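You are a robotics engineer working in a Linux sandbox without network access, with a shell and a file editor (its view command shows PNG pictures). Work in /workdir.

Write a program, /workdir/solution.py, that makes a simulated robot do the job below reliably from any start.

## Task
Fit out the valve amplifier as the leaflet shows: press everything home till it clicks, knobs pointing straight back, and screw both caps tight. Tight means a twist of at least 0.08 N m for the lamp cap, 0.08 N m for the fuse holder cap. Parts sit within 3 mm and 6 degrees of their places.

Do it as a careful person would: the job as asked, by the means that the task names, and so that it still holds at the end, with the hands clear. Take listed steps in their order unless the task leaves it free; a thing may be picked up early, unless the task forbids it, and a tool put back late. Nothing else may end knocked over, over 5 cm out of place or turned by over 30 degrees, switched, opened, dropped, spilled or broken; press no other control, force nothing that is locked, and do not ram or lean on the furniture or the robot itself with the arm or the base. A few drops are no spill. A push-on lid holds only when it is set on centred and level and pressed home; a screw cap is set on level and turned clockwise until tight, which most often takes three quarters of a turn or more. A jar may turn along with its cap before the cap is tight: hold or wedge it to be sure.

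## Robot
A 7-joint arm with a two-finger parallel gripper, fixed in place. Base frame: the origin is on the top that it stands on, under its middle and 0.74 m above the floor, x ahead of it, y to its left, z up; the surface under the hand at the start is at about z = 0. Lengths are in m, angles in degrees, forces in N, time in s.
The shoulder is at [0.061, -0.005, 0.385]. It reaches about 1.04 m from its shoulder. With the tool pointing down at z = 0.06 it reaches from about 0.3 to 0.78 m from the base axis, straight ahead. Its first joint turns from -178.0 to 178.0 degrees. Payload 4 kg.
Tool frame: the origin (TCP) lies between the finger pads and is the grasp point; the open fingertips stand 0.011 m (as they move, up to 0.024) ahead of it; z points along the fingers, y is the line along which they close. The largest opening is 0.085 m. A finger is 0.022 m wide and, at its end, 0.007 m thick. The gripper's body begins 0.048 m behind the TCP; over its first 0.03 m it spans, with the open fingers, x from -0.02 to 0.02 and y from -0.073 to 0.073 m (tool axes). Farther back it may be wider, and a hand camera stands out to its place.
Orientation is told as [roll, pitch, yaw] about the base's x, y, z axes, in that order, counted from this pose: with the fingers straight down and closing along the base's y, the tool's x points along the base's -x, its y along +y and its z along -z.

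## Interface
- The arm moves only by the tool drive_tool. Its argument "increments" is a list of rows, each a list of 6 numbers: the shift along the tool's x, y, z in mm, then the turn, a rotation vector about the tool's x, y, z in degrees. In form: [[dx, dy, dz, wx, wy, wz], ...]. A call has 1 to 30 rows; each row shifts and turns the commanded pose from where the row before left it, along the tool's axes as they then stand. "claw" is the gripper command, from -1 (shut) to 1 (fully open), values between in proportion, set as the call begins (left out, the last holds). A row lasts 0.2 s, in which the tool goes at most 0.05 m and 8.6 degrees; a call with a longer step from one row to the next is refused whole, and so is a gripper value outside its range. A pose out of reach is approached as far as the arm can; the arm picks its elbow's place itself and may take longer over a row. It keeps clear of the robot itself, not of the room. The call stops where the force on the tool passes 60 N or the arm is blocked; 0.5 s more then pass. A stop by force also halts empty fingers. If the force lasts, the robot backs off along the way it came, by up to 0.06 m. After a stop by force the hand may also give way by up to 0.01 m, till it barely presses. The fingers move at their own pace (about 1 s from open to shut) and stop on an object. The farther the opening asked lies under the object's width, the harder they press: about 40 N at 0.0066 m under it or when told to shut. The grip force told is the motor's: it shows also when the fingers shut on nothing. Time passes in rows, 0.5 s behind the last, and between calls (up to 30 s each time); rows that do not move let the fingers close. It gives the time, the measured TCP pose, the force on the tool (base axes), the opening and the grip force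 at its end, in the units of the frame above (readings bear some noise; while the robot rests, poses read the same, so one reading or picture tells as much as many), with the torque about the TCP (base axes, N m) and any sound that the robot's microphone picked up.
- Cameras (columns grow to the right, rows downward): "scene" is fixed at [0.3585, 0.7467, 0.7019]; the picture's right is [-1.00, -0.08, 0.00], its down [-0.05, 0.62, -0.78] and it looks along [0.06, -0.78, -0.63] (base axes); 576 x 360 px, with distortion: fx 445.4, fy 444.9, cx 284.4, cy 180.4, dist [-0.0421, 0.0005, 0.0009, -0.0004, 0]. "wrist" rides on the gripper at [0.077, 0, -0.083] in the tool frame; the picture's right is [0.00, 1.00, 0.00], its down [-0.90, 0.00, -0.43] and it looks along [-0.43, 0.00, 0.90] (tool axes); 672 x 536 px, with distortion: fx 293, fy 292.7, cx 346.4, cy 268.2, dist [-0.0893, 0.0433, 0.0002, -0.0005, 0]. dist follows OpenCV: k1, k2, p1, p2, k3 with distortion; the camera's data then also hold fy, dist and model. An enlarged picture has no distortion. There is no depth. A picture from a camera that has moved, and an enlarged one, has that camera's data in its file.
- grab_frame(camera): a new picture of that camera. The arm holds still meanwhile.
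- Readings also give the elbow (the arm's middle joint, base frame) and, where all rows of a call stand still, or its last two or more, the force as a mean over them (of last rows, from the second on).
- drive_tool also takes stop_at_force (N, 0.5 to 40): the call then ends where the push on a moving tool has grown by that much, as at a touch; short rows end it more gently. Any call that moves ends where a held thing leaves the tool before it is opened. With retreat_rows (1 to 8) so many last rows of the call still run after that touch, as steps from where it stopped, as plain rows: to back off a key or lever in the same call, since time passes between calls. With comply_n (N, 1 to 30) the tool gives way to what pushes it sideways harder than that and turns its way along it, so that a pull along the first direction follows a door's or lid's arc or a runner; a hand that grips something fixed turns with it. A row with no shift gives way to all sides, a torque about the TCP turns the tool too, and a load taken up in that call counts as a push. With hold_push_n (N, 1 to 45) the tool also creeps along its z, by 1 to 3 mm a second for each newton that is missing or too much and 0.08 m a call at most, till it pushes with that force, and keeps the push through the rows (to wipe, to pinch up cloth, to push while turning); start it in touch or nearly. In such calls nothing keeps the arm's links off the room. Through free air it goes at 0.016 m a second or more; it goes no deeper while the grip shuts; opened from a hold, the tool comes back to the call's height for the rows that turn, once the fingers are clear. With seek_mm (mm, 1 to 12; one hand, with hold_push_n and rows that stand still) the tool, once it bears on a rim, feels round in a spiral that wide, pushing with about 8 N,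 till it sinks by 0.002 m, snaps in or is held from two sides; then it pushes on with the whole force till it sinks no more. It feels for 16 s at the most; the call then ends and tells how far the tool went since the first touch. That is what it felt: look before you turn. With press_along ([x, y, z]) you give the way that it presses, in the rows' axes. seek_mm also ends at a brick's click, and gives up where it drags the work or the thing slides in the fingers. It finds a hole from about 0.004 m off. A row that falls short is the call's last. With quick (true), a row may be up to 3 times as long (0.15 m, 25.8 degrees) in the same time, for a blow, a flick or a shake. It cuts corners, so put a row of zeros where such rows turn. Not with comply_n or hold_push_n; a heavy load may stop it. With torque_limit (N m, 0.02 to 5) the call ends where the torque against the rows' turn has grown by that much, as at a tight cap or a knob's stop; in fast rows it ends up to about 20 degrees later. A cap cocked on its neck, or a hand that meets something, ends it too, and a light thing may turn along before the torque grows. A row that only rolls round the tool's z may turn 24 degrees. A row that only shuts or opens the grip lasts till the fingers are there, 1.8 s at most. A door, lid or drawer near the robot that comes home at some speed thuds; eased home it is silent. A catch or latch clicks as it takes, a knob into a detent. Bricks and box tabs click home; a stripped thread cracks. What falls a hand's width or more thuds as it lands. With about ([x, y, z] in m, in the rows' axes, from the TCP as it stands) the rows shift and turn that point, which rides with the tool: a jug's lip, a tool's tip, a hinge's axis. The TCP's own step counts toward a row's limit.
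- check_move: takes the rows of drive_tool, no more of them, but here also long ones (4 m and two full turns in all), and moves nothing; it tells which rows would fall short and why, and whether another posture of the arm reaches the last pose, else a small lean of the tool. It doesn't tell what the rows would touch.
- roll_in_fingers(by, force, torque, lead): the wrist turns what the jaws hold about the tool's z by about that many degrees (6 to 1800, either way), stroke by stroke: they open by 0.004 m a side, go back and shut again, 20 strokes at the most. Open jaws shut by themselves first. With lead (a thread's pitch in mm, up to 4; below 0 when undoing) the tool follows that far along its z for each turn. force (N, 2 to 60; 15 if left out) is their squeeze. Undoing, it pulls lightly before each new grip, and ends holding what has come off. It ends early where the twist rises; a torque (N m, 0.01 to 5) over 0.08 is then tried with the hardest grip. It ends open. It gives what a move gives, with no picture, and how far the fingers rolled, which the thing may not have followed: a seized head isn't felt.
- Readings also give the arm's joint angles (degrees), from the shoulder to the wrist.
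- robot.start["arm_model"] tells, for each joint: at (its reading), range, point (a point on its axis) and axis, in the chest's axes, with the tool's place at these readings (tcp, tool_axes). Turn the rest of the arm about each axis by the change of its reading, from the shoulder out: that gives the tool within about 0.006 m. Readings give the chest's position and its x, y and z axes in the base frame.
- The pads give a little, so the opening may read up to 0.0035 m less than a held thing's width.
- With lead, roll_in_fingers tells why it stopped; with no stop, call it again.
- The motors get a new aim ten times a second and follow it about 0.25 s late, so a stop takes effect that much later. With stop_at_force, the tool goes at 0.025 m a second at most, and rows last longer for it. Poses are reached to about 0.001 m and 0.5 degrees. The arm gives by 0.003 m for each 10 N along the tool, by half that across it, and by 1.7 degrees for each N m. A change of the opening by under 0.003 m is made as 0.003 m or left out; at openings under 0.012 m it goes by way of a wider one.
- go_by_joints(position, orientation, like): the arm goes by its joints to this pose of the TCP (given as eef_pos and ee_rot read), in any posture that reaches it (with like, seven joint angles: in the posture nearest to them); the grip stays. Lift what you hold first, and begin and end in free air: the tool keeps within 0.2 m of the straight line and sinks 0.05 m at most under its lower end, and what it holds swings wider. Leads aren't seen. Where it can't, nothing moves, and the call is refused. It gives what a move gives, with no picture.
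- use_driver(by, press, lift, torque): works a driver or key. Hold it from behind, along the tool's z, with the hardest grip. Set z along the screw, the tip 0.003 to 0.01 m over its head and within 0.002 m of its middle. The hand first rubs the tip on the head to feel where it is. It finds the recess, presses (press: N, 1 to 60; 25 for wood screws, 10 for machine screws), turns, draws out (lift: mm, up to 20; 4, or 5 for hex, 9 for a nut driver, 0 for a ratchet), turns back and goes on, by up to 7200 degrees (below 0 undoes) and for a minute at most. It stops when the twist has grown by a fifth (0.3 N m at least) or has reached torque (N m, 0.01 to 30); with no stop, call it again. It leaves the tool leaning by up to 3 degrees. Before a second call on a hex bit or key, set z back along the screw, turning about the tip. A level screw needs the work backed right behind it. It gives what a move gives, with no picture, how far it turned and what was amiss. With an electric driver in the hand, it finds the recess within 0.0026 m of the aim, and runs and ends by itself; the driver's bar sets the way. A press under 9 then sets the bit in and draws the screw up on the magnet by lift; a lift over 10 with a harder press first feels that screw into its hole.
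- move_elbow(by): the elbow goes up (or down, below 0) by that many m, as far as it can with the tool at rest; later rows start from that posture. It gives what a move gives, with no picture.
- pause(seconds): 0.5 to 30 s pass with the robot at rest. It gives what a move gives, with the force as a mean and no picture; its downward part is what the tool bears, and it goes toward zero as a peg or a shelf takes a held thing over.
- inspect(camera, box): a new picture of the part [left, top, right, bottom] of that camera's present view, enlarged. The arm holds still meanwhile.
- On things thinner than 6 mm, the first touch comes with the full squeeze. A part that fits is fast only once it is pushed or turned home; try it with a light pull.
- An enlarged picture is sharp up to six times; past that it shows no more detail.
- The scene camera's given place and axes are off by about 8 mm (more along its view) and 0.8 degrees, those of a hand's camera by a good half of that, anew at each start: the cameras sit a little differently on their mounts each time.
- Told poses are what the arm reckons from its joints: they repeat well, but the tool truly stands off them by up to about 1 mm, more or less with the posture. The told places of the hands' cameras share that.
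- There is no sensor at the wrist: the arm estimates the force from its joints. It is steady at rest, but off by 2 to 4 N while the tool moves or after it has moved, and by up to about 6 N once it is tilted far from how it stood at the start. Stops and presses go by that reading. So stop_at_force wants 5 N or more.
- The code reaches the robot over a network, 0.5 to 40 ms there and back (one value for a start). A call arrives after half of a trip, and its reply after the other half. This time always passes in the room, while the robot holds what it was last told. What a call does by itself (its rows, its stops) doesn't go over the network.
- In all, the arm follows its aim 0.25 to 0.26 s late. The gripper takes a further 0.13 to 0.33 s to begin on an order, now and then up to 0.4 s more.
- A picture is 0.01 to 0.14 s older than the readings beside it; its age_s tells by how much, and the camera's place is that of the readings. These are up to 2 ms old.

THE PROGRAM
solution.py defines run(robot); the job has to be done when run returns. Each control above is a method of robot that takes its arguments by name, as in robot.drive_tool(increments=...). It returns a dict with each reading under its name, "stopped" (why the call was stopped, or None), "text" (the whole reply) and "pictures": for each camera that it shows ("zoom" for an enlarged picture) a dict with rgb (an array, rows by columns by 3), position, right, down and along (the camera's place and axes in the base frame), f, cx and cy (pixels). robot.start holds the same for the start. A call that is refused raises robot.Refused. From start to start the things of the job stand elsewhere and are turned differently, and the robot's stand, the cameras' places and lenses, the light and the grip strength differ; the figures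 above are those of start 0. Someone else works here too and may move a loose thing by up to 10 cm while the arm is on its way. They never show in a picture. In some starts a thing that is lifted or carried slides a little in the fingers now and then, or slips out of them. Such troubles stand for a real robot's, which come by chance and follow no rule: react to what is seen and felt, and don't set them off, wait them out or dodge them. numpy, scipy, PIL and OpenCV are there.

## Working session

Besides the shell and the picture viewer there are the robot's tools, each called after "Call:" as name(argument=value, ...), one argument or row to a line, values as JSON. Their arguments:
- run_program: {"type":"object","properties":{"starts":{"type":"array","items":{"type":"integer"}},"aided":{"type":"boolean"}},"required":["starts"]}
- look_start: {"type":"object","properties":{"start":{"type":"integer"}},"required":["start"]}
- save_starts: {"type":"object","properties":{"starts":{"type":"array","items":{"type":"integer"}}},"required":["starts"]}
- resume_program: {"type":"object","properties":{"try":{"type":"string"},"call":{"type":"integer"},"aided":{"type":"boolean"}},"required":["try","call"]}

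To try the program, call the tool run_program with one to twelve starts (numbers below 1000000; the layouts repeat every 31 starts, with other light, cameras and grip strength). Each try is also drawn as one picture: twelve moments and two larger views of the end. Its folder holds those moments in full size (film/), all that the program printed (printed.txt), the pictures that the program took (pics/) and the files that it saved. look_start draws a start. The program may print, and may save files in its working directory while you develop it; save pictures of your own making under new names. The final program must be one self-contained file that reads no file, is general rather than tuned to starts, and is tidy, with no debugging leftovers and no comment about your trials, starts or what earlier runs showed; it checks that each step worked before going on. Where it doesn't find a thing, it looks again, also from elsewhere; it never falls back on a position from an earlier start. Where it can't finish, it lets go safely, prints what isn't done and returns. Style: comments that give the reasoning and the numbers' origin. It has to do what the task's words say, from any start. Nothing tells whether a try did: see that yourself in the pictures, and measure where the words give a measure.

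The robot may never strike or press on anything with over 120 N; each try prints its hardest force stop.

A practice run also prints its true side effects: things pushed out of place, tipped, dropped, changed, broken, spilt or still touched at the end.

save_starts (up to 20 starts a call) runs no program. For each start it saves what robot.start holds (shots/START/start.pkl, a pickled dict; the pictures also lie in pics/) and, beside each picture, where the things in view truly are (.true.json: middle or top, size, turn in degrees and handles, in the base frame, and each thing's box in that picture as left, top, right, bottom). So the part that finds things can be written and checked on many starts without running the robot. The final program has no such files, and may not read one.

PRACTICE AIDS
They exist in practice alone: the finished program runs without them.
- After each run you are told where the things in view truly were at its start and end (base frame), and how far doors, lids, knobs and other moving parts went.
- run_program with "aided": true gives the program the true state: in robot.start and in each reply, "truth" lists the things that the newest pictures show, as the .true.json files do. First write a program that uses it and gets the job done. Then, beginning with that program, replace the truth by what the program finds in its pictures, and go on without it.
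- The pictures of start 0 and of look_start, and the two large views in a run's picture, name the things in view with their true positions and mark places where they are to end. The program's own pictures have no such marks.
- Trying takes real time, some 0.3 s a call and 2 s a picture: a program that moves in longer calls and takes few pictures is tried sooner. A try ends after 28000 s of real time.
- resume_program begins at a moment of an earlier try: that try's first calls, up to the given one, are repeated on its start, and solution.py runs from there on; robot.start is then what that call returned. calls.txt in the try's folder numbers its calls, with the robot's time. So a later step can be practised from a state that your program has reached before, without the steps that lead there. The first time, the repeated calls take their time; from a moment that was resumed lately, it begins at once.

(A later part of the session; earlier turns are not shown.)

```bash
cd /workdir; cat src/80_handling.py src/90_job.py
```

```text
# --------------------------------------------------------------------------------------
# Handling parts
# --------------------------------------------------------------------------------------

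TOUCH, DRAGGING = 7.0, 6.0  # N; the force reading wanders by up to 4 N while the arm moves
# Parts slide in the fingers from about 35 N on, so harder pushes are made on their tops.
PUSHES_IN_HAND, PUSHES_ON_TOP = (16, 26), (20, 32, 45)
THREAD_PITCH = 0.75 * MM


class Handler:
    """Takes parts, puts them down, presses them home and turns them."""

    def __init__(self, surveyor, planner):
        self.surveyor, self.planner = surveyor, planner
        self.mover, self.arm, self.bench = surveyor.mover, surveyor.arm, surveyor.bench
        self.width = 0.0  # of the part in the hand

    def opening(self, tool, width, part):
        """The widest opening, up to 6 mm a side, that brings the fingers no nearer to other things."""
        widths = width + 2 * np.arange(LEAST_MARGIN, 6.1 * MM, MM)
        tools = tool.shifted(np.zeros((len(widths), 3)))
        gaps = hand_gaps(self.bench.solids(part) + self.bench.clutter, tools, widths, 3 * MM, -np.inf)
        return widths[gaps > gaps[0] - 0.3 * MM].max()

    @staticmethod
    def stand_off(tool, part):
        """From a grip, the way to where the fingers are well over the part; in the pads' plane."""
        closing = tool.rot[:, 1]
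        way = unit(UP - closing[2] * closing)
        top = part.pose.place(part.kind.hull)[:, 2].max()
        return way * max(0.04, top + 0.022 - tool.place([0, 0, tip_reach(0)])[2]) / way[2]

    def feel_to(self, tool, way):
        """Comes along `way` to a pose that should be free, ready to stop at a touch."""
        arm = self.arm
        for short, step in ((12, 5), (5, 4), (0, 3)):  # each leg makes up the last one's error
            pose = tool.shifted(short * MM * unit(way))
            if arm.glide(pose, step * MM, stop_at_force=TOUCH) and norm(arm.tool.pos - pose.pos) > 2.5 * MM:
                arm.glide(tool.shifted(way), 0.01)
                self.planner.failed.append(tool)
                raise Trouble("the fingers met something", tool.pos)

    def grip(self, tool, width, part):
        """Shuts the fingers on a part, and checks by their opening that they hold it."""
        opening = self.arm.width
        self.arm.open_to(0)
        if not -3.5 * MM < self.arm.width - width < 2.5 * MM:  # the pads give by up to 3.5 mm
            self.arm.open_to(opening)
            self.arm.glide(self.arm.tool.shifted(self.stand_off(tool, part)), 0.01)
            self.planner.failed.append(tool)
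            raise Trouble(f"the fingers did not get hold of the {part.kind.name}", part.middle)

    def hover(self, transfer, opening):
        """Goes over a part and checks its place. Gives the tool's pose on it, and the way out."""
        part, before = transfer.part, transfer.part.pose
        tool = before @ transfer.grip
        way = self.stand_off(tool, part)
        self.arm.open_to(opening)
        self.mover.travel(tool.shifted(way))
        self.surveyor.glance(part, rise=0.15, lean=0.3, swing=3)
        if norm(part.pose.pos - before.pos) > 3 * MM:
            raise Trouble(f"the {part.kind.name} has shifted")
        tool = tool.turned(least_turn(before.axis, part.pose.axis), before.pos)
        return tool.shifted(part.pose.pos - before.pos), way

    def drag(self, transfer):
        """The fingertips grip better than the bench does, so the part goes along with them."""
        arm, part = self.arm, transfer.part
        tool, way = self.hover(transfer, transfer.width)
        self.feel_to(tool.shifted(UP * MM), way)
        arm.push_down(DRAGGING, rest=6)
        arm.push_down(DRAGGING, list(straight_way(arm.tool, arm.tool.shifted(transfer.drag), 0.005)))
        arm.glide(arm.tool.shifted(way), 0.01)
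        part.pose = part.pose.shifted(transfer.drag)
        self.planner.failed.append(tool)  # in case that it has stayed behind
        self.surveyor.glance(part, shift=3, swing=10)

    def pick(self, transfer):
        arm, part = self.arm, transfer.part
        tool, way = self.hover(transfer, self.opening(part.pose @ transfer.grip, transfer.width, part))
        self.feel_to(tool, way)
        self.grip(tool, transfer.width, part)
        self.bench.parts.remove(part)
        self.mover.load, self.width = self.centred(Part(part.kind, arm.tool.inverse() @ part.pose)), transfer.width
        arm.glide(arm.tool.shifted(UP * 0.02), 0.005)
        self.check_held()

    @staticmethod
    def centred(load):
        """The pads draw a part to their middle, and square to them."""
        along = abs(load.pose.axis[1]) > 0.7
        square = load.pose.axis * ([0, 1, 0] if along else [1, 0, 1])
        load.pose = load.pose.turned(least_turn(load.pose.axis, square), load.middle)
        load.pose = load.pose.shifted(-Y * load.middle[1])
        return load

    def check_held(self):
        if self.arm.width < self.width - 4 * MM:
            raise Dropped("the part slipped out of the fingers", self.arm.tool.pos)

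    def measure_held(self, slide=3.0):
        """Looks at how the part now sits in the fingers."""
        arm, load = self.arm, self.mover.load
        self.check_held()
        if abs(load.pose.axis[1]) > 0.7:  # held by its ends, which the pads hide
            return
        picture = arm.close_up(arm.tool.place(load.middle), 0.012 + load.kind.length / 2 * MM, 0.5 * MM)
        height = load.pose.local(UP * (tip_reach(self.width) - 5 * MM))[2]
        sighting = fit_held(picture, load, np.clip(height, 0, load.kind.length * MM), slide)
        # One picture tells distance badly, so the record stands unless the picture is at odds with it.
        part = self.held()
        before, now = (picture.project(p.pose.place(load.kind.hull)) for p in (part, sighting.part))
        if sighting.score > PART_SEEN and norm(now - before).mean() * picture.pixel_size(part.middle) > 0.6 * MM:
            part = sighting.part
        self.surveyor.read_pointer(part, [picture])
        load.pose = arm.tool.inverse() @ part.pose

    def aim(self, tool, goal):
        """The pose nearest to this one of the tool that has the held part right at the goal."""
        load = self.mover.load
        if goal.keyed:
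            return goal.pose @ load.pose.inverse()
        tool = tool.turned(least_turn((tool @ load.pose).axis, goal.pose.axis), tool.pos)
        return tool.shifted(goal.pose.pos - (tool @ load.pose).pos)

    def held(self):
        return Part(self.mover.load.kind, self.arm.tool @ self.mover.load.pose)

    def put(self, goals):
        """Brings the held part to the best of the goals and lets go of it there."""
        arm = self.arm
        goal, tool = self.planner.placing(self.mover.load, self.width, goals)
        clicks = arm.clicks
        if goal.seat:
            self.insert(goal, tool)
        else:
            self.set_down(goal, tool)
        part = self.held()
        if goal.seat:  # it drops in as far as it goes by itself
            part.clicked = arm.clicks > clicks
            height = goal.seat.home if part.clicked else goal.seat.snug
            upright = part.pose.turned(least_turn(part.pose.axis, UP), part.pose.pos)
            part.pose = Pose(self.bench.place(goal.seat, height).pos, upright.rot)
            part.seat = goal.seat if goal.seat.fixture is CHASSIS else None
        self.release(part)

    def release(self, part):
        arm, tool = self.arm, self.arm.tool
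        arm.open_to(self.opening(tool, self.width, None))
        self.mover.load = None
        self.bench.parts.append(part)
        arm.glide(tool.shifted(self.stand_off(tool, part)), 0.01)
        self.surveyor.glance(part, shift=1.5, rise=1 if part.seat else 0.15, lean=2, swing=6)

    def set_down(self, goal, tool):
        arm = self.arm
        self.mover.travel(tool.shifted(UP * 0.025))
        self.measure_held()
        tool = self.aim(tool, goal)
        if not arm.glide(tool.shifted(UP * 5 * MM), 0.005, stop_at_force=TOUCH):
            arm.glide(tool.shifted(-UP * 5 * MM), 0.002, stop_at_force=TOUCH)
        if arm.tool.pos[2] > tool.pos[2] + 5 * MM:
            raise Trouble("something is in the way", goal.pose.pos)

    def refit(self, fixture):
        """Checks a fixture's place from close by, for it is loose. Gives the change in its pose."""
        bench, old, held = self.bench, self.bench.poses[fixture], self.held()
        picture = self.arm.picture()
        pose, support = fit_fixture([picture], fixture, old, bench.part_solids() + held.kind.solids(held.pose), 1.5)
        if support < 0.75 * FIXTURE_SEEN:
            raise Trouble(f"the {fixture.name} is not where it was", self.arm.tool.pos)
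        bench.move(fixture, pose)
        return pose @ old.inverse()

    def insert(self, goal, tool):
        """Lowers the held part into or onto a seat, and pushes it home if it has a click."""
        arm, seat = self.arm, goal.seat
        depth = (goal.pose.pos[2] - self.bench.level) / MM

        def aimed(height):
            return self.aim(tool, goal).shifted(UP * (height - depth) * MM)

        def foot():
            return (self.held().pose.pos[2] - self.bench.level) / MM

        self.mover.travel(aimed(seat.mouth + 14))
        self.measure_held()
        if seat.fixture is CHASSIS:
            goal = Goal(self.refit(CHASSIS) @ goal.pose, seat=seat)
        inside = min(max(seat.snug, depth) + 2, seat.mouth - 1)
        for _ in range(3):
            for over in (8, 3):
                arm.glide(aimed(seat.mouth + over), 0.004)
            arm.glide(aimed(max(depth, seat.snug) - 0.5), 0.003, stop_at_force=TOUCH)
            if foot() > inside:  # it has come down on a rim: let the arm feel for the hole
                arm.push_down(10, rest=2, seek_mm=3)
            if foot() < inside:
                break
            self.measure_held()
        else:
            arm.glide(arm.tool.shifted(UP * 0.02), 0.005)
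            raise Trouble(f"the {seat.kind.name} does not go in")
        if goal.keyed:
            self.true_pointer(seat)
        if depth < seat.snug:
            self.push_till_click(PUSHES_IN_HAND, lambda: foot() < seat.home - 2)

    def true_pointer(self, seat):
        """A knob that has clicked home no longer turns, so it is trued while loose on its shaft."""
        arm, snug = self.arm, self.bench.place(seat, seat.snug)
        for _ in range(3):
            seen = along_pointer(arm.close_up(snug.place([0, 0, 0.01]), 0.02), snug)
            error = wrap(snug.yaw - seen.yaw) if seen else 0.0
            if abs(error) < 1.2:
                break
            arm.glide(arm.tool.turned(about(UP, np.clip(error, -15, 15)), snug.pos))
        self.mover.load.pose = arm.tool.inverse() @ snug

    def push_till_click(self, forces, too_deep):
        arm, clicks = self.arm, self.arm.clicks
        for force in forces:
            arm.push_down(force, rest=4)
            if arm.clicks > clicks or too_deep():
                break
        arm.push_down(3, rest=3)  # the arm is springy: ease off before letting go
        return arm.clicks > clicks

    def press_on_top(self, part):
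        """Presses a seated part home with the shut fingertips."""
        arm = self.arm
        tilt, spin = grid([0, 8, -8, 15, -15, 22, -22, 30, -30, 37, -37], SPINS)
        # On a flat top, a leaning fingertip bears with its lower edge; that goes over the middle.
        aside = 9 * MM * np.sign(tilt) * (part.kind.radii[-1] > 5)
        tools = (Pose(part.top, about(UP, spin) @ POINTING_DOWN @ about(Y, tilt))
                 @ Pose(np.outer(aside, X) - UP * tip_reach(0)))
        cost = self.planner.rate(tools, 0.0, part) + 4 * tilt_cost(tilt)
        if not np.isfinite(cost.min()):
            raise Trouble(f"the fingers cannot reach the top of the {part.kind.name}")
        tool = tools[cost.argmin()]
        arm.open_to(0)
        self.mover.travel(tool.shifted(UP * 0.03))
        self.feel_to(tool.shifted(UP * 4 * MM), UP * 0.026)
        sunk = tool.pos[2] - (part.seat.snug - part.seat.home + 3) * MM
        arm.glide(tool.shifted(-UP * 4 * MM), 0.002, stop_at_force=TOUCH)
        part.clicked = self.push_till_click(PUSHES_ON_TOP, lambda: arm.tool.pos[2] < sunk)
        arm.glide(tool.shifted(UP * 0.045), 0.01)

    def screw_tight(self, part):
        """Screws a cap on, stroke by stroke, till the fingers slip on it.

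        The tool leans where it must, so each stroke swings it about the cap's axis. Slipping pads
        give about 0.3 N m, well over the 0.08 asked for. One reading of the twist is off by about
        0.09 N m, so each stroke gives three, and two strokes in a row have to show the rise."""
        arm, axis = self.arm, self.bench.place(part.seat, 0).pos
        start, width, sweep = self.planner.stroke(part, 105)
        way = self.stand_off(start, part)
        opening = min(self.opening(start.turned(about(UP, -sweep * share), axis), width, part)
                      for share in (0, 0.5, 1))
        arm.open_to(opening)
        self.mover.travel(start.shifted(way))
        self.feel_to(start, way)
        twists, tight = [], False

        def swung(tool, first, last):
            angles = np.linspace(first, last, int(np.ceil(abs(last - first) / 7)) + 1)[1:]
            return [tool.turned(about(UP, -angle), axis) for angle in angles]

        # The threads are some three turns long.
        while not tight and sweep * len(twists) < 6 * 360:
            self.grip(start, width, part)
            readings = []
            if not twists:  # pressed down at first, so that the thread takes
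                arm.push_down(6, swung(arm.tool, 0, sweep))
                readings.append(arm.reading["ft_torque"][2])
                arm.push_down(2, rest=2)
            else:
                for third in range(3):
                    arm.follow(swung(start, sweep * third / 3, sweep * (third + 1) / 3))
                    readings.append(arm.reading["ft_torque"][2])
            twists.append(np.mean(readings))
            arm.open_to(opening)
            tight = len(twists) > 4 and min(twists[-2:]) > np.median(twists[:-2]) + 0.15
            if not tight:
                start = start.shifted(-UP * THREAD_PITCH * sweep / 360 * (sweep * len(twists) < 3 * 360))
                arm.follow(swung(start, sweep, 0))
                arm.settle(start, 0.6 * MM)
        arm.glide(arm.tool.shifted(way), 0.01)
        return tight


# --------------------------------------------------------------------------------------
# The job
# --------------------------------------------------------------------------------------

POINTER_WITHIN = 5.0  # degrees: the task's 6, less the error of measuring


class Job:
    MOST_MOVES = 24  # for one seat, retries included

    def __init__(self, robot):
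        self.arm, self.bench = Arm(robot), Bench()
        self.mover, self.planner = Mover(self.arm, self.bench), Planner(self.bench)
        self.surveyor = Surveyor(self.mover)
        self.handler = Handler(self.surveyor, self.planner)
        self.plans = []  # functions that give the goals for the part in the hand, try by try
        self.done = []

    def run(self):
        self.surveyor.find_chassis()
        self.surveyor.search()
        for seat in SEATS:
            self.fill(seat)
            self.done.append(seat)

    def fill(self, seat):
        """Makes one move after another till the seat's part is in it and fast."""
        trouble, self.planner.failed = None, []
        for _ in range(self.MOST_MOVES):
            try:
                if trouble:
                    last, trouble = trouble, None
                    self.recover(last, seat)
                elif self.mover.load:
                    self.unload()
                elif part := self.bench.occupant(seat):
                    if self.fasten(part):
                        return
                else:
                    self.fetch(seat)
            except Trouble as error:
                print(f"{seat.kind.name}: {error}")
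                trouble = error
                if isinstance(error, Dropped):
                    self.mover.load = None
        raise Trouble(f"gave up on the {seat.kind.name}")

    def recover(self, trouble, seat):
        if not self.mover.load and self.arm.width < 0.06:
            self.mover.rise()
            self.arm.open_to(FULLY_OPEN)
        if trouble.place is not None:
            self.surveyor.search(trouble.place, seat.kind)

    def fetch(self, seat):
        if not self.bench.loose(seat.kind):
            self.surveyor.search(needed=seat.kind)
        if not self.bench.loose(seat.kind):
            raise Trouble(f"no {seat.kind.name} is to be seen")
        transfer = self.planner.next_transfer(seat) or self.planner.clearing_transfer(seat.kind)
        if not transfer:
            raise Trouble(f"the fingers cannot get at the {seat.kind.name}", self.bench.loose(seat.kind)[0].middle)
        if transfer.goals:
            self.handler.pick(transfer)
            self.plans = [lambda: transfer.goals]
            if transfer.goals[0].seat is seat:  # a second try, wherever the chassis may be by then
                self.plans.append(lambda: self.planner.seat_goals(seat))
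        else:
            self.handler.drag(transfer)

    def unload(self):
        """Puts the held part where it was meant to go or, if that has failed, down anywhere."""
        held = self.handler.held()
        self.handler.put(self.plans.pop(0)() if self.plans else
                         self.planner.standing_goals(held) + self.planner.lying_goals(held))

    def fasten(self, part):
        """Does the next thing that a seated part needs; tells whether it needs no more."""
        seat, handler = part.seat, self.handler
        if seat.kind in CAPS:
            if not handler.screw_tight(part):
                raise Trouble("the cap does not get tight")
        elif seat.snug > seat.home and not part.clicked:
            handler.press_on_top(part)
            if not part.clicked:  # it counts as loose again, so it is taken out and set in anew
                part.seat = None
                raise Trouble(f"the {seat.kind.name} does not click", part.middle)
        else:
            return self.check_pointer(part) if seat.kind is KNOB else True
        part.pose = Pose(self.bench.place(seat, seat.home).pos, part.pose.rot)
        self.surveyor.glance(part, shift=0.5, rise=1)
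        return seat.kind in CAPS

    def check_pointer(self, part):
        """A knob that points amiss counts as loose again, so that it is pulled off and put on anew."""
        if abs(wrap(self.bench.place(part.seat, 0).yaw - part.pose.yaw)) > POINTER_WITHIN:
            part.seat, part.clicked = None, False
        return part.clicked

    def finish(self):
        """Leaves nothing in the hand, and the hand well clear."""
        with contextlib.suppress(Trouble):
            if self.mover.load:
                self.plans = []
                self.unload()
        with contextlib.suppress(Trouble):
            self.mover.rise(0.25)
        for seat in SEATS:
            if seat not in self.done:
                print(f"not done: the {seat.kind.name} at {seat.at}")


def run(robot):
    job = Job(robot)
    try:
        job.run()
    except Trouble as trouble:
        print(trouble)
    job.finish()
```

```bash
cd /workdir; cat src/50_arm.py src/55_bench.py src/60_motion.py
```

```text
# --------------------------------------------------------------------------------------
# Driving the arm
# --------------------------------------------------------------------------------------

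FULLY_OPEN = 0.085
STILL = [0.0] * 6


class Arm:
    """The robot's controls in terms of poses. All poses are in the frame that the wrist camera's
    told places are in; the tool's readings stand off that by a small constant, which is added."""

    def __init__(self, robot):
        self.robot, self.reading = robot, robot.start
        self.calibration = Calibration()
        self.offset = np.zeros(3)
        self.offset = (Picture(robot.start["pictures"]["wrist"], self.calibration, FULLY_OPEN).tool.pos
                       - self.tool.pos)
        self.lens = robot.start["pictures"]["wrist"]
        self.clicks = 0

    @property
    def tool(self):
        rot = Rotation.from_euler("xyz", self.reading["ee_rot"], degrees=True).as_matrix()
        return Pose(self.reading["eef_pos"] + self.offset, rot @ POINTING_DOWN)

    @property
    def joints(self):
        return np.array(self.reading["joint angles"], float)

    @property
    def width(self):
        return float(self.reading["width"])

    def ask(self, control, **arguments):
        reply = getattr(self.robot, control)(**arguments)
        self.clicks += any(sound in str(reply.get("heard")) for sound in ("snap", "click"))
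        return reply

    def call(self, control, **arguments):
        self.reading = self.ask(control, **arguments)
        if "left the tool" in (self.reading["stopped"] or ""):
            raise Dropped("the part slipped out of the fingers", self.tool.pos)
        return self.reading

    def follow(self, poses, rest=0, **options):
        """Drives through the poses, one row each. Returns why it was stopped, or None.
        Rows count from the measured pose, so whatever the last move left over is made up."""
        steps = [a.inverse() @ b for a, b in zip([self.tool, *poses], poses)]
        rows = [[*map(float, step.pos / MM), *map(float, rotvec_of(step.rot))] for step in steps]
        rows += [STILL] * rest
        for first in range(0, len(rows), 30):
            stopped = self.call("drive_tool", increments=rows[first:first + 30], **options)["stopped"]
            if stopped:
                return stopped
        return None

    def glide(self, goal, step=0.03, **options):
        """Drives straight to a pose in rows of at most `step`."""
        return self.follow(list(straight_way(self.tool, goal, step)), **options)

    def settle(self, goal, within=0.35 * MM):
        """The joints stick and slip by up to 1 mm, so steer out what a move left over."""
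        for _ in range(4):
            if norm((goal.pos - self.tool.pos) * [1, 1, 0.5]) < within:
                break
            self.follow([self.tool.toward(goal, 0.8)], rest=1)

    def set_posture(self, goal, q):
        """Goes to a pose by the joints, which unlike rows also sets the elbow and the wrist."""
        angles = Rotation.from_matrix(goal.rot @ POINTING_DOWN).as_euler("xyz", degrees=True)
        try:
            return self.call("go_by_joints", position=(goal.pos - self.offset).tolist(),
                             orientation=angles.tolist(), like=q.tolist())["stopped"]
        except self.robot.Refused:  # the present posture will have to do
            return self.glide(goal)

    def open_to(self, width):
        self.follow([], rest=1, claw=float(np.clip(2 * width / FULLY_OPEN - 1, -1, 1)))

    def push_down(self, force, poses=(), rest=0, **options):
        """Bears straight down with this force, at rest or while following the poses."""
        along = (-UP @ self.tool.rot).tolist()
        return self.follow(poses, rest, hold_push_n=force, press_along=along, **options)

    def picture(self):
        data = self.ask("grab_frame", camera="wrist")["pictures"]["wrist"]
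        return Picture(data, self.calibration, self.width)

    def pixels(self, points, tool):
        """Where points lie in the wrist camera's picture at tool poses, distortion aside."""
        local = (tool @ CAMERA_MOUNT @ self.calibration.mount_error).inverse().place(points)
        xy = local[..., :2] / np.maximum(local[..., 2:], 1e-3)
        return xy * self.lens["f"] + [self.lens["cx"], self.lens["cy"]]

    def close_up(self, point, radius, margin=3 * MM):
        """An enlarged picture of the ball about a point."""
        camera = self.tool @ CAMERA_MOUNT
        rim = point + radius * np.vstack([camera.rot.T[:2], -camera.rot.T[:2]])
        middle = np.array([self.lens["cx"], self.lens["cy"]])
        xy = (self.pixels(rim, self.tool) - middle) / self.lens["f"]
        r2 = np.minimum(dot(xy, xy), 2)[:, None]
        px = middle + self.lens["f"] * xy * (1 + self.lens["dist"][0] * r2 + self.lens["dist"][1] * r2 ** 2)
        size = np.array(self.lens["rgb"].shape[1::-1])
        # Past six times an enlarged picture shows no more detail.
        half = size / 2 * np.clip((np.ptp(px, axis=0) / size).max(), 1 / 6, 0.9)
        middle = np.clip((px.min(0) + px.max(0)) / 2, half, size - half)
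        box = np.round(np.r_[middle - half, middle + half]).astype(int).tolist()
        data = self.ask("inspect", camera="wrist", box=box)["pictures"]["zoom"]
        return Picture(data, self.calibration, self.width, margin)


# --------------------------------------------------------------------------------------
# What is known of the bench
# --------------------------------------------------------------------------------------

# The robot's own foot plate, its column, and the post on the plate.
ROBOT_STAND = [Box(Pose(), (-90, -133, 0), (123, 215, 103)), Rod(Pose(), 60, 0, 62, 0, 460),
               Rod(Pose(), -30, 170, 45, 0, 900)]
SQUARE = 0.03


class Bench:
    def __init__(self):
        self.level = 0.0  # height of the bench top
        self.poses = {}   # of the fixtures found so far
        self.leaflet = None  # its pose, once found
        self.parts = []   # all known parts, but for one in the hand
        self.clutter = []  # solids for whatever else lies about
        self.bare = set()  # the squares of a grid of side SQUARE where the bare bench top was seen

    def row(self):
        """The chassis's frame, turned about if need be so that y points away from the robot."""
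        chassis = self.poses[CHASSIS]
        facing = chassis.local(SHOULDER)[1] < 0
        return chassis if facing else chassis @ HALF_TURN

    def leaflet_room(self):
        """The space in which the leaflet may stand, for all that is known so far."""
        if self.leaflet:
            return leaflet_solid(self.leaflet, 8)
        if CHASSIS in self.poses:
            return Box(self.row() @ Pose([0, 0.11, 0]) @ LEAFLET_FACE, (-370, 0, 0), (370, 150, 320))
        return self.all_below(280)

    def part_solids(self, *without):
        return [solid for part in self.parts if part not in without for solid in part.kind.solids(part.pose)]

    def things(self, *without):
        """The solids of the fixtures and of the parts."""
        return ([solid for fixture, pose in self.poses.items() for solid in fixture.solids(pose)]
                + self.part_solids(*without))

    def solids(self, *without):
        return [self.all_below(0), self.leaflet_room()] + ROBOT_STAND + self.things(*without)

    def all_below(self, height):
        return Box(Pose([0, 0, self.level]), (-2000, -2000, -500), (2000, 2000, height))

    def ground(self, points):
        """The height of the face that something would rest on at these places."""
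        height = np.full(np.shape(points)[:-1], self.level)
        for fixture, pose in self.poses.items():
            for box in fixture.slabs(pose):
                over = (np.abs(box.pose.local(points)) <= box.half)[..., :2].all(-1)
                height = np.where(over, np.maximum(height, box.top), height)
        return height

    def lay_down(self, kind, middle, yaw):
        """The pose in which a part comes to rest on its side, its top toward `yaw`: of all slopes,
        the one that brings its middle lowest. That also covers one that hangs over an edge."""
        heights = np.arange(0.01, kind.length, 0.5)
        along, slopes = (heights - kind.length / 2) * MM, np.arange(-25, 25.1, 0.5)
        needed = self.ground(middle + np.outer(along, heading(yaw))) + kind.radius_at(heights) * MM
        lift = (needed - np.outer(np.tan(np.radians(slopes)), along)).max(1) + 2e-6 * np.abs(slopes)
        rot = about(UP, yaw) @ about(Y, 90 - slopes[lift.argmin()])
        return Pose([*middle[:2], lift.min()], rot) @ Pose([0, 0, -kind.length / 2 * MM])

    def place(self, seat, height):
        """The pose of a part in a seat, its foot at this height (mm) and its x to the back."""
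        return self.poses[seat.fixture] @ level_pose(*np.array([*seat.at, height]) * MM, 90.0)

    def loose(self, kind):
        return [part for part in self.parts if part.kind is kind and not part.seat]

    def occupant(self, seat):
        return next((part for part in self.parts if part.seat is seat), None)

    def vacant(self, seat):
        point = self.place(seat, seat.mouth + 3).pos
        return all(part.kind.shape(part.pose).distance(point) > seat.kind.radius * MM for part in self.parts)

    def move(self, fixture, pose):
        """Notes a fixture's newly measured pose. What is on it has gone along with it."""
        if fixture in self.poses:
            old = self.poses[fixture]
            for part in self.parts:
                if (np.abs(old.local(part.middle)[:2]) < np.array(fixture.size) / 2 * MM).all():
                    part.pose = pose @ old.inverse() @ part.pose
        self.poses[fixture] = pose


# --------------------------------------------------------------------------------------
# Getting about, and looking
# --------------------------------------------------------------------------------------

TRAVEL_GAP = 14 * MM  # fast rows cut corners by some millimetres
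# Heights (mm) that are kept above whatever is known: carried parts go low, since they may slip,
# but over a shield on the tray; looks stay over the valves in the rack, known yet or not.
CARRY_FLOOR, LOOK_FLOOR = 62, 100


def stacked(poses):
    return Pose(np.concatenate([p.pos.reshape(-1, 3) for p in poses]),
                np.concatenate([p.rot.reshape(-1, 3, 3) for p in poses]))


def straight_way(start, goal, step=0.01):
    rows = max(norm(goal.pos - start.pos) / step, norm(rotvec_of(start.rot.T @ goal.rot)) / 7, 1)
    return start.toward(goal, np.linspace(0, 1, int(np.ceil(rows)) + 1)[1:])


def joint_way(q_start, q_goal):
    """Tool poses, a row apart, that all joints turning evenly would give."""
    fine = tool_pose(np.linspace(q_start, q_goal, 61))
    turned = norm(rotvec_of(np.swapaxes(fine.rot[:-1], 1, 2) @ fine.rot[1:]))
    rows = 60 * max(norm(np.diff(fine.pos, axis=0)).max() / 0.042, turned.max() / 7.5)
    return tool_pose(np.linspace(q_start, q_goal, int(rows) + 2)[1:])


class Mover:
    """Moves the hand, and what it holds, through free air."""

    def __init__(self, arm, bench):
        self.arm, self.bench = arm, bench
        self.load = None  # the part in the hand; its pose is in the tool's frame

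    def balls(self):
        hand = hand_balls(round(self.arm.width, 3))
        if self.load is None:
            return hand
        load = self.load.kind.balls.copy()
        load[..., :3] = self.load.pose.place(load[..., :3])
        return np.concatenate([hand, load])

    def gaps(self, poses, floor=0):
        solids = self.bench.solids() + [self.bench.all_below(floor)]
        return clearance(solids, poses, self.balls(), 2 * TRAVEL_GAP)

    def travel(self, goal, q_goal=None, floor=CARRY_FLOOR):
        """Goes to a pose over the lowest way that is clear: up, across and down."""
        arm = self.arm
        if q_goal is None:
            q_goal, _ = posture(goal, arm.joints)
        start_gap, goal_gap = self.gaps(stacked([arm.tool, goal]))
        for height in np.arange(min(arm.tool.pos[2], goal.pos[2]), 0.62, 0.03):
            lifted, above = (p.shifted(UP * max(0, height - p.pos[2])) for p in (arm.tool, goal))
            q_lifted, q_above = posture(lifted, arm.joints)[0], posture(above, q_goal)[0]
            up, across, down = (straight_way(arm.tool, lifted, 0.03), joint_way(q_lifted, q_above),
                                straight_way(above, goal, 0.03))
            if (self.gaps(across, floor).min() >= TRAVEL_GAP
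                    and self.gaps(up).min() > min(start_gap, TRAVEL_GAP) - 2 * MM
                    and self.gaps(down).min() > min(goal_gap, TRAVEL_GAP) - 2 * MM):
                break
        else:
            raise Trouble("no clear way")
        stopped = arm.follow([*up, *across[:-1], above])
        # Under rows the elbow and the wrist drift; go_by_joints puts them back.
        astray = np.abs(arm.joints - q_above).max() > 20 or norm(arm.tool.pos - above.pos) > 5 * MM
        if astray and "force" not in (stopped or ""):
            swing = joint_way(arm.joints, q_above)
            sink = max(0, TRAVEL_GAP - self.gaps(swing).min())
            if sink > 0:
                arm.glide(arm.tool.shifted(UP * (sink + 0.02)))
                above = above.shifted(UP * (sink + 0.02))
            stopped = arm.set_posture(above, posture(above, q_goal)[0])
        if not stopped and norm(above.pos - goal.pos) > 1e-6:
            stopped = arm.glide(goal)
        if stopped or norm(arm.tool.pos - goal.pos) > 8 * MM:
            raise Trouble(f"the arm did not arrive: {stopped or 'it fell short'}")

    def rise(self, height=0.16):
        """Goes straight up till the TCP is at least this high."""
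        tool = self.arm.tool
        if tool.pos[2] < height:
            self.arm.glide(tool.shifted(UP * (height - tool.pos[2])), 0.02)

    def look(self, point, distance, directions, spins=range(0, 360, 15), dips=(-24, -14, -4)):
        """Brings the camera to the handiest of the given directions from a point, aimed at it.
        `spins` turn the camera about its line of sight. `dips` put the point that many degrees
        below the picture's middle; the fingers begin at +12."""
        directions = unit(np.reshape(directions, (-1, 3)))
        which, spin, dip = grid(range(len(directions)), spins, dips)
        away = directions[which.astype(int)]
        camera = Pose(point + distance * away, frame_along(away) @ about(UP, spin)
                      @ POINTING_DOWN @ about(UP, 90.0) @ about(X, dip))
        tools = camera @ CAMERA_MOUNT.inverse()
        q, cost = posture(tools, self.arm.joints)
        cost = cost + np.where(self.gaps(tools, LOOK_FLOOR) < TRAVEL_GAP + 2 * MM, np.inf, 0)
        best = cost.argmin()
        if not np.isfinite(cost[best]):
            raise Trouble("no place to look from")
        self.travel(tools[best], q[best], LOOK_FLOOR)
        self.arm.call("pause", seconds=0.5)  # a picture is older than its readings


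def slanted(slant, bearings):
    """Unit vectors that lean from the upright toward these bearings."""
    slant = np.radians(slant)
    return np.sin(slant) * heading(np.asarray(bearings, float)) + np.cos(slant) * UP
```

```bash
cd /workdir; cat src/65_grips.py; grep -n "" runs/020_start5/log.txt | sed -n 596,612p | cut -c1-330
```

```text
# --------------------------------------------------------------------------------------
# Choosing how to hold a part
# --------------------------------------------------------------------------------------

SPINS = np.arange(0, 360, 15.0)  # of the hand about a part's axis
PAD_HALF, PAD_DEPTH = 11, 28     # mm of a finger's pad that are used
LEAST_MARGIN = 2 * MM            # between a part and each open finger
LEAST_GAP = 0.8 * MM             # between the hand and anything else


@dataclass
class Grips:
    """Ways to hold a kind of part: the tool's pose in the part's frame before any spin about its
    axis, the width held, and a cost that is 0 for a perfectly firm and sure grip."""
    pose: Pose
    width: np.ndarray
    cost: np.ndarray

    def __getitem__(self, index):
        return Grips(self.pose[index], self.width[index], self.cost[index])

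    def tools(self, pose):
        """Tool poses (grip, spin) on a part at this pose."""
        return (pose @ Pose(rot=about(UP, SPINS)))[None] @ self.pose[:, None]

    @property
    def tilt(self):
        return angle_between(self.pose.axis, -UP)


@functools.cache
def side_grips(kind):
    """Grips across the part's width. The hand tilts about the line along which the fingers close:
    at 0 it comes over the part's top, at 90 from the side."""
    step = np.clip(kind.radius / 3.5, 1.2, 4)
    tilts = np.r_[0, np.outer((1, -1), [8, 15, 22, 30, 37, 45, 52, 60, 68, *range(75, 180, 15)]).ravel()]
    tilt, out, up = grid(tilts, step * np.arange(-6, 7),
                         np.arange(0, kind.length + 8, max(step, kind.length / 16)))
    rot, tip = POINTING_DOWN @ about(Y, tilt), np.stack([out, 0 * out, up], -1)
    # How far each point of the part's axis lies inside the pad's outline.
    heights = np.arange(0.25, kind.length, 0.5)
    across, _, ahead = np.moveaxis((np.outer(heights, UP) - tip[:, None]) @ rot, -1, 0)
    inset = np.minimum(PAD_HALF - np.abs(across), -ahead)
    radii = kind.radius_at(heights)
    half = np.sqrt(np.maximum(radii ** 2 - np.minimum(inset + 0.7, 0) ** 2, 0)).max(1)
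    touching = (inset > 0.8) & (-ahead < PAD_DEPTH) & (radii > half[:, None] - 0.45)
    contact, deepest = 0.5 * touching.sum(1), np.where(touching, inset, 0).max(1)
    off_middle = np.abs((touching @ heights) / np.maximum(touching.sum(1), 1) / kind.length - 0.55)
    cost = (2.5 * np.maximum(0, 1 - contact / min(1.3 * kind.radius + 3, 16)) ** 2
            + 2 * np.maximum(0, 1 - deepest / min(kind.radius, 7)) ** 2 + 1.5 * off_middle)
    width = np.round(2 * half) * MM
    grips = Grips(Pose(tip * MM, rot) @ Pose(-np.outer(tip_reach(width), UP)), width, cost)
    grips = grips[(contact >= 2.5) & (half > kind.radius - 2.3)]  # never by the pins
    # The part's far end must not meet the knuckles.
    return grips[hand_gaps(kind.solids(Pose()), grips.pose, grips.width + 5 * MM, MM) > 0]


@functools.cache
def end_grips(kind):
    """Grips from end to end, for a part that lies too close to other things to be taken by its sides.
    The fingers may stand off its middle and skewed to it, as long as both ends stay on the pads."""
    aside, skew, spin, depth = grid((0, -2, 2, -4, 4, -6, 6), (0, -7, 7, -13, 13), (0, SPINS[1] / 2), (0.35, 0.6))
    off = np.abs(aside) + kind.length / 2 * np.abs(np.sin(np.radians(skew)))
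    width = np.full(len(aside), kind.length * MM)
    pose = (Pose([0, 0, kind.length / 2 * MM], about(UP, spin) @ about(X, 90.0) @ about(UP, skew))
            @ Pose(np.stack([aside * MM, 0 * aside, depth * kind.radius * MM - tip_reach(width)], -1)))
    return Grips(pose, width, 2 + off / 6 - depth)[(off < PAD_HALF - 2) & (width < FULLY_OPEN - 3 * MM)]


def saddles(part):
    """Tool poses at which the tips of the half-open fingers rest astride a lying part, and their
    opening. Leaning sideways by more than a little would roll the part out from under them."""
    kind = part.kind
    width = round(1.2 * kind.radius) * MM
    share, pitch, roll, flip = grid((0.35, 0.5, 0.65), (0, -15, 15), (0, -7, 7), (0, 180))
    over = (np.sqrt(kind.radius ** 2 - (width / 2 / MM) ** 2) + PAD_HALF * np.abs(np.sin(np.radians(pitch)))) * MM
    crest = Pose(part.pose.place(np.outer(share, UP) * kind.length * MM),
                 about(UP, bearing(part.pose.axis) + flip) @ about(X, roll))
    return crest @ Pose(np.outer(over, UP), POINTING_DOWN @ about(Y, pitch)) @ Pose(-UP * tip_reach(width)), width


def hand_gaps(solids, tools, widths, enough, hopeless=0.0):
    gaps = np.zeros(len(tools))
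    for width in np.unique(widths.round(3)):
        use = widths.round(3) == width
        gaps[use] = clearance(solids, tools[use], hand_balls(min(width, FULLY_OPEN)), enough, hopeless)
    return gaps


def tilt_cost(tilt):
    """A hand that comes from above presses best and leaves the part straightest."""
    return (tilt / 40) ** 2


def askew(tools):
    """How far from level the line is along which the fingers close."""
    return np.abs(angle_between(tools.rot[..., 1], UP) - 90)


@dataclass
class Goal:
    """Where to let go of a part."""
    pose: Pose
    cost: float = 0.0
    seat: Seat = None  # the hole or shaft that it goes into or onto, if any

    @property
    def keyed(self):
        """Whether the part's turn about its own axis matters."""
        return self.seat is not None and self.seat.kind is KNOB


@dataclass
class Transfer:
    part: Part
    grip: Pose  # the tool in the part's frame
    width: float
    goals: list
    cost: float
    drag: np.ndarray = None  # the shift, if the part is dragged instead of lifted


class Planner:
    def __init__(self, bench):
        self.bench = bench
        self.failed = []  # tool poses at which a grasp went wrong

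    def rate(self, tools, widths, *without, margin=LEAST_MARGIN):
        """The cost of having the hand at these poses (any array shape), open and shut."""
        bench, shape = self.bench, tools.pos.shape[:-1]
        tools, widths = stacked([tools]), np.broadcast_to(widths, shape).ravel()
        cost = np.where(tools.axis[:, 2] < -0.3, 0.0, np.inf)  # at most 72 degrees from upright
        solids = bench.solids(*without)
        slabs = [s for s in solids if isinstance(s, Box) and s.top < tools.pos[:, 2].min() - 5 * MM]
        others = [s for s in solids if s not in slabs]

        def add(costs):
            use = np.flatnonzero(np.isfinite(cost))
            if len(use):
                cost[use] += costs(tools[use], widths[use])

        def nearness(solids, opened, ample, weight, least=LEAST_GAP):
            def costs(tools, widths):
                gaps = hand_gaps(solids, tools, widths + opened, ample, least)
                return np.where(gaps < least, np.inf, weight * np.minimum(1 - gaps / ample, 3) ** 2)
            return costs

        add(nearness(slabs, 0, 3 * MM, 1))
        add(nearness(others, 2 * margin, 7 * MM, 3))
        add(lambda tools, _: posture(tools)[1])
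        add(nearness(others, 0, 2 * MM, 0))
        # Clutter is known only roughly, and cloth gives way, so nearing it merely costs.
        add(nearness(bench.clutter, 2 * margin, 6 * MM, 1, least=-np.inf))
        for pose in self.failed:
            alike = (norm(tools.pos - pose.pos) < 12 * MM) & (dot(tools.rot, pose.rot).sum(-1) > 2.85)
            cost += 3 * alike
        return cost.reshape(shape)

    def placings(self, grips, goal, *without):
        """Tool poses (grip, spin) that bring a part to a goal, and their costs."""
        tools = grips.tools(goal.pose)
        return tools, (self.rate(tools, grips.width[:, None], *without) + goal.cost
                       + tilt_cost(angle_between(tools.axis, -UP)) + (askew(tools) / 10) ** 2)

    def transfer(self, part, goals, grips, limit, ignoring=None):
        """The cheapest way to take a part to one of the goals, or None if all cost over the limit."""
        if not goals or not self.liftable(part, ignoring):
            return None
        floor = grips.cost + min(goal.cost for goal in goals)
        if all(Part(part.kind, goal.pose).upright for goal in goals):
            floor = floor + tilt_cost(grips.tilt)
        best, order, size = None, np.argsort(floor), 400 if part.lying else 60
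        for first in range(0, len(order), size):
            if floor[order[first]] > limit - 0.8:
                break
            batch, least = grips[order[first:first + size]], floor[order[first:first + size]]
            picks = batch.tools(part.pose)
            pick, sound = np.full(picks.pos.shape[:2], np.inf), askew(picks) < 36
            if sound.any():
                pick[sound] = self.rate(picks[sound], (batch.width[:, None] + 0 * SPINS)[sound], part, ignoring)
            pick += (askew(picks) / 20) ** 2
            for goal in goals:
                use = np.flatnonzero(pick.min(1) + least < limit)
                use = use[np.argsort((pick.min(1) + least)[use])[:60]]
                if len(use):
                    place = self.placings(batch[use], goal, part, ignoring)[1]
                    total = (pick[use] + batch.cost[use, None]
                             + (place if goal.keyed else place.min(1, keepdims=True)))
                    grip, spin = np.unravel_index(total.argmin(), total.shape)
                    if total[grip, spin] < limit:
                        limit = total[grip, spin]
                        best = Transfer(part, part.pose.inverse() @ picks[use[grip], spin],
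                                        batch.width[use[grip]], goals, limit)
        return best

    def liftable(self, part, ignoring):
        """Whether no other part lies over this one."""
        others = [solid for other in self.bench.parts if other not in (part, ignoring) and other.lying
                  for solid in other.kind.solids(other.pose)]
        gaps = clearance(others, part.pose.shifted(np.outer(np.arange(0, 30, 4) * MM, UP)), part.kind.balls)
        return gaps.min() > min(gaps[0], 0) - 1.5 * MM

    def placing(self, load, width, goals):
        """The best of the goals for the part in the hand, and the tool's pose there."""
        grip = Grips(load.pose.inverse()[None], np.array([width]), np.zeros(1))
        options = []
        for goal in goals:
            tools, cost = self.placings(grip, goal)
            spin = 0 if goal.keyed else cost[0].argmin()
            options.append((cost[0, spin], goal, tools[0, spin]))
        cost, goal, tool = min(options, key=lambda option: option[0], default=(np.inf, None, None))
        if not np.isfinite(cost):
            raise Trouble(f"the {load.kind.name} cannot be put there as it is held")
        return goal, tool

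    def seat_goals(self, seat):
        """A part that drops into its hole by itself may be let go early, a third of the way in."""
        heights = [seat.snug if seat.kind in CAPS else seat.home]
        if seat.kind in (FUSE, BULB):
            heights += list(np.arange(seat.home + 3, seat.mouth - seat.kind.length / 4.5, 3))
        return [Goal(self.bench.place(seat, z), 0.1 * (z - heights[0]), seat) for z in heights]

    def standing_goals(self, part):
        """Places to stand a part on. The more slender it is, the better a hole in its store is."""
        kind, bench = part.kind, self.bench
        holes = [seat for seat in STORES if seat.kind is kind and seat.mouth > seat.home
                 and seat.fixture in bench.poses and bench.vacant(seat)]
        return ([goal for seat in holes[:2] for goal in self.seat_goals(seat)[::2]]
                + [Goal(Pose(point), kind.length / kind.radii[0] / 5) for point in self.free_places(part)])

    def lying_goals(self, part):
        """Places to lay a part on, turned so that it is easy to take and stand up afterwards."""
        poses = [self.bench.lay_down(part.kind, point, yaw)
                 for point in self.free_places(part) for yaw in range(0, 360, 30)]
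        slanting = Pose([0, 0, 0.6 * part.kind.length * MM], POINTING_DOWN @ about(Y, np.array([45.0, -45.0])))
        grips = Grips(slanting @ Pose([0, 0, -0.033]), np.full(2, 2 * part.kind.radius * MM), np.zeros(2))
        goals = []
        for pose in poses:
            tools = grips.tools(pose)
            cost = self.rate(tools[askew(tools) < 5], grips.width[0], part).min()
            goals.append(Goal(pose, min(cost, 10)))
        return sorted(goals, key=lambda goal: goal.cost)[:5]

    def free_places(self, part, count=3):
        """Open, level places within easy reach, the nearest to the part first."""
        bench = self.bench
        points = np.array([(*np.multiply(square, SQUARE), bench.level) for square in bench.bare]).reshape(-1, 3)
        room = distance_to(bench.solids(part)[1:] + bench.clutter, points + UP * 6 * MM)
        reach = norm((points - SHOULDER)[:, :2])
        # Keep a hand's breadth from where no bench was seen: that may be its edge.
        inland = (norm(points[:, None] - points) < 2.2 * SQUARE).sum(1) >= 11
        cost = norm(points - part.middle) + 4 * np.maximum(0, 0.07 - room) + 2 * np.abs(reach - 0.42)
        cost[(room < 0.035) | ~inland] = np.inf
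        places = []
        while len(places) < count and np.isfinite(cost).any():
            places.append(points[cost.argmin()])
            cost[norm(points - places[-1]) < 0.05] = np.inf
        return places

    def next_transfer(self, seat):
        """The next move toward filling a seat: straight there if the hand can, else by way of
        a place where the part is easier to take, else clearing away what is in the way.
        A move by way of another place is charged for the further moves that it needs."""
        parts = sorted(self.bench.loose(seat.kind), key=lambda part: not part.upright)
        best, limit = None, 16.0
        for part in parts:
            if part.upright or seat.kind is not KNOB:  # else its pointer cannot be seen
                best = self.transfer(part, self.seat_goals(seat), side_grips(part.kind), limit) or best
                limit = best.cost if best else limit
        for part in parts:
            if limit > 4 and (detour := self.detour(part, limit)):
                best, limit = detour, detour.cost
        return best

    def detour(self, part, limit, ignoring=None):
        best = None
        for goals, grips, charge in ((self.standing_goals, side_grips, 2.5), (self.lying_goals, side_grips, 4),
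                                     (self.lying_goals, end_grips, 4)):
            if limit > charge + 1 and (part.lying or grips is side_grips):
                found = self.transfer(part, goals(part), grips(part.kind), limit - charge, ignoring)
                if found:
                    found.cost += charge
                    best, limit = found, found.cost
        return self.drag(part, limit, ignoring) or best

    def drag(self, part, limit, ignoring, charge=6.0, ample=20 * MM):
        """The cheapest way to drag a lying part out of a tight place, or None."""
        bench, bottom = self.bench, part.middle[2] - part.kind.radius * MM
        if not part.lying or limit < charge + 1 or not self.liftable(part, ignoring):
            return None
        walls = [solid for solid in bench.solids(part, ignoring) + bench.clutter
                 if not isinstance(solid, Box) or solid.top > bottom + 2 * MM]
        shifts = heading(np.arange(0, 360, 10))[:, None] * np.arange(0, 0.13, 0.005)[:, None]
        room = clearance(walls, part.pose.shifted(shifts.reshape(-1, 3)), part.kind.balls, ample)
        room = room.reshape(shifts.shape[:2])
        # It must not be pressed against anything or go over an edge, and has to gain room.
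        level = np.abs(bench.ground(part.middle + shifts) - bottom) < 3 * MM
        passable = np.minimum.accumulate(level & (room > min(room[0, 0], 0) - MM), 1)
        sideways = norm(np.cross(unit(shifts), part.pose.axis))
        costs = np.where(passable & (room > room[0, 0] + 8 * MM),
                         charge + 10 * norm(shifts) + 4 * (1 - room / ample) ** 2 + 2 * sideways ** 2, np.inf)
        tools, width = saddles(part)
        best = None
        for k in np.argsort(costs, None)[:15]:
            shift = shifts.reshape(-1, 3)[k]
            if costs.flat[k] < limit:
                way = tools[None].shifted(np.linspace(0, 1, 6)[:, None, None] * shift)
                total = (costs.flat[k] + self.rate(way, width, part, ignoring, margin=0).max(0)
                         + tilt_cost(2 * angle_between(tools.axis, -UP)) + askew(tools) / 7)
                if total.min() < limit:
                    limit = total.min()
                    best = Transfer(part, part.pose.inverse() @ tools[total.argmin()], width, [], limit, shift)
        return best

    def clearing_transfer(self, kind):
        """A move that takes away a neighbour which keeps the hand from a part of this kind."""
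        loose = [part for part in self.bench.parts if not part.seat]
        for part in self.bench.loose(kind):
            for other in sorted(loose, key=lambda other: norm(other.middle - part.middle))[1:4]:
                if norm(other.middle - part.middle) < 0.1 and self.detour(part, 14, other):
                    if transfer := self.detour(other, 16):
                        return transfer
        return None

    def stroke(self, part, wanted):
        """The best grip for turning a seated part clockwise by up to `wanted` degrees at a time:
        the tool's pose at the stroke's start, the width held and the stroke's angle."""
        grips = side_grips(part.kind)
        grips = grips[(grips.tilt < 40) & (grips.cost < grips.cost.min() + 0.7)]
        grips = grips[np.argsort(grips.cost + tilt_cost(grips.tilt) / 4)[:250]]
        tools = grips.tools(part.pose)
        cost = self.rate(tools, grips.width[:, None], part) + (grips.cost + tilt_cost(grips.tilt))[:, None]
        q = posture(tools)[0]
        smooth = np.abs(q - np.roll(q, 1, 1)).max(-1) < 45  # no change of posture to the next spin
        worst, options = cost, []
        for steps in range(1, int(wanted / SPINS[1]) + 1):
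            worst = np.maximum(worst, np.roll(cost, steps, 1))
            worst[~np.roll(smooth, steps - 1, 1)] = np.inf
            grip, spin = np.unravel_index(worst.argmin(), worst.shape)
            sweep = steps * SPINS[1]
            options.append((worst[grip, spin] + 4 * wanted / sweep, tools[grip, spin], grips.width[grip], sweep))
        cost, *best = min(options, key=lambda option: option[0])
        if not np.isfinite(cost):
            raise Trouble(f"the hand cannot turn the {part.kind.name}")
        return best


596:491 drive incre=1 claw=-0.18 t 763.4 [355.5, 239.2, 94.1] [0, 0, 89] F [-1.0, -0.2, 0.2] Tz -0.05 w 35.1 0 q [56, 43, 24, 120, -40, 26, -92]  
597:492 drive incre=15 t 766.9 [355.5, 235.9, 92.7] [1, 0, -166] F [-0.3, -0.3, 0.8] Tz 0.11 w 35.1 0 q [40, 41, 1, 120, 0, 18, -25]  
598:493 drive incre=2 t 767.8 [355.3, 238.2, 93.5] [0, 0, -166] F [-1.0, -0.6, 0.5] Tz 0.16 w 35.1 0 q [40, 41, 1, 120, 0, 19, -26]  
599:494 drive incre=1 claw=-1.0 t 769.1 [354.9, 238.7, 93.5] [0, 0, -166] F [-0.9, 1.9, 0.5] Tz 0.01 w 22.9 42 q [39, 41, 0, 120, 0, 18, -25]  
600:495 drive incre=5 t 770.6 [354.5, 239.4, 93.5] [0, 0, 159] F [-2.1, 2.9, 0.3] Tz 0.0 w 22.9 41 q [45, 42, 8, 120, -15, 20, -46]  
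601:496 drive incre=5 t 772.1 [354.9, 239.8, 93.4] [0, 0, 124] F [-2.8, 3.8, 0.1] Tz 0.02 w 22.9 41 q [51, 42, 16, 120, -28, 22, -68]  
602:497 drive incre=5 t 773.6 [355.5, 239.6, 93.3] [0, 0, 89] F [-2.6, 9.1, -1.2] Tz 0.07 w 22.9 41 q [55, 43, 24, 120, -41, 25, -90]  
603:498 drive incre=1 claw=-0.18 t 775.2 [355.6, 239.6, 93.2] [0, 0, 89] F [-1.6, 0.2, -0.3] Tz 0.02 w 34.8 0 q [55, 43, 24, 120, -41, 25, -90]  
604:499 drive incre=15 t 778.7 [356.4, 234.0, 95.5] [1, 0, -166] F [-0.5, 1.1, 1.0] Tz 0.06 w 34.8 0 q [40, 41, 2, 120, 0, 19, -25]  
605:500 drive incre=2 t 779.6 [355.8, 238.1, 94.4] [1, 0, -166] F [-0.5, 1.0, -1.1] Tz 0.06 w 34.8 0 q [40, 41, 1, 119, -1, 20, -25]  
606:501 drive incre=2 t 780.5 [355.4, 237.8, 93.3] [0, 0, -166] F [-1.4, -1.3, -0.8] Tz -0.01 w 34.8 0 q [40, 41, 1, 120, -1, 19, -24]  
607:502 drive incre=2 t 781.4 [355.2, 239.0, 94.5] [1, 1, -166] F [-1.0, 1.3, -0.3] Tz 0.18 w 34.8 0 q [40, 41, 1, 120, 0, 18, -25]  
608:503 drive incre=2 t 782.3 [354.9, 238.2, 93.4] [0, 0, -166] F [-0.3, -0.1, -0.5] Tz 0.06 w 34.8 0 q [40, 41, 1, 120, -1, 19, -24]  
609:504 drive incre=1 claw=-1.0 t 783.6 [354.3, 238.7, 93.3] [0, 0, -166] F [-0.7, 2.5, 0.5] Tz 0.04 w 22.3 41 q [40, 41, 1, 120, -1, 19, -24]  
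610:505 drive incre=5 t 785.3 [354.3, 239.2, 93.2] [0, 0, 159] F [-4.2, 3.3, -2.1] Tz -0.13 w 22.3 41 q [45, 41, 8, 120, -15, 19, -45]  
611:506 drive incre=5 t 786.8 [354.9, 239.7, 93.2] [0, 0, 124] F [-4.3, 5.6, -0.2] Tz 0.04 w 22.0 41 q [51, 42, 16, 120, -29, 22, -67]  
612:507 drive incre=5 t 788.3 [355.4, 239.7, 93.1] [0, 0, 89] F [-4.0, 6.7, -1.9] Tz 0.01 w 22.0 41 q [56, 44, 25, 120, -42, 26, -90]  
```

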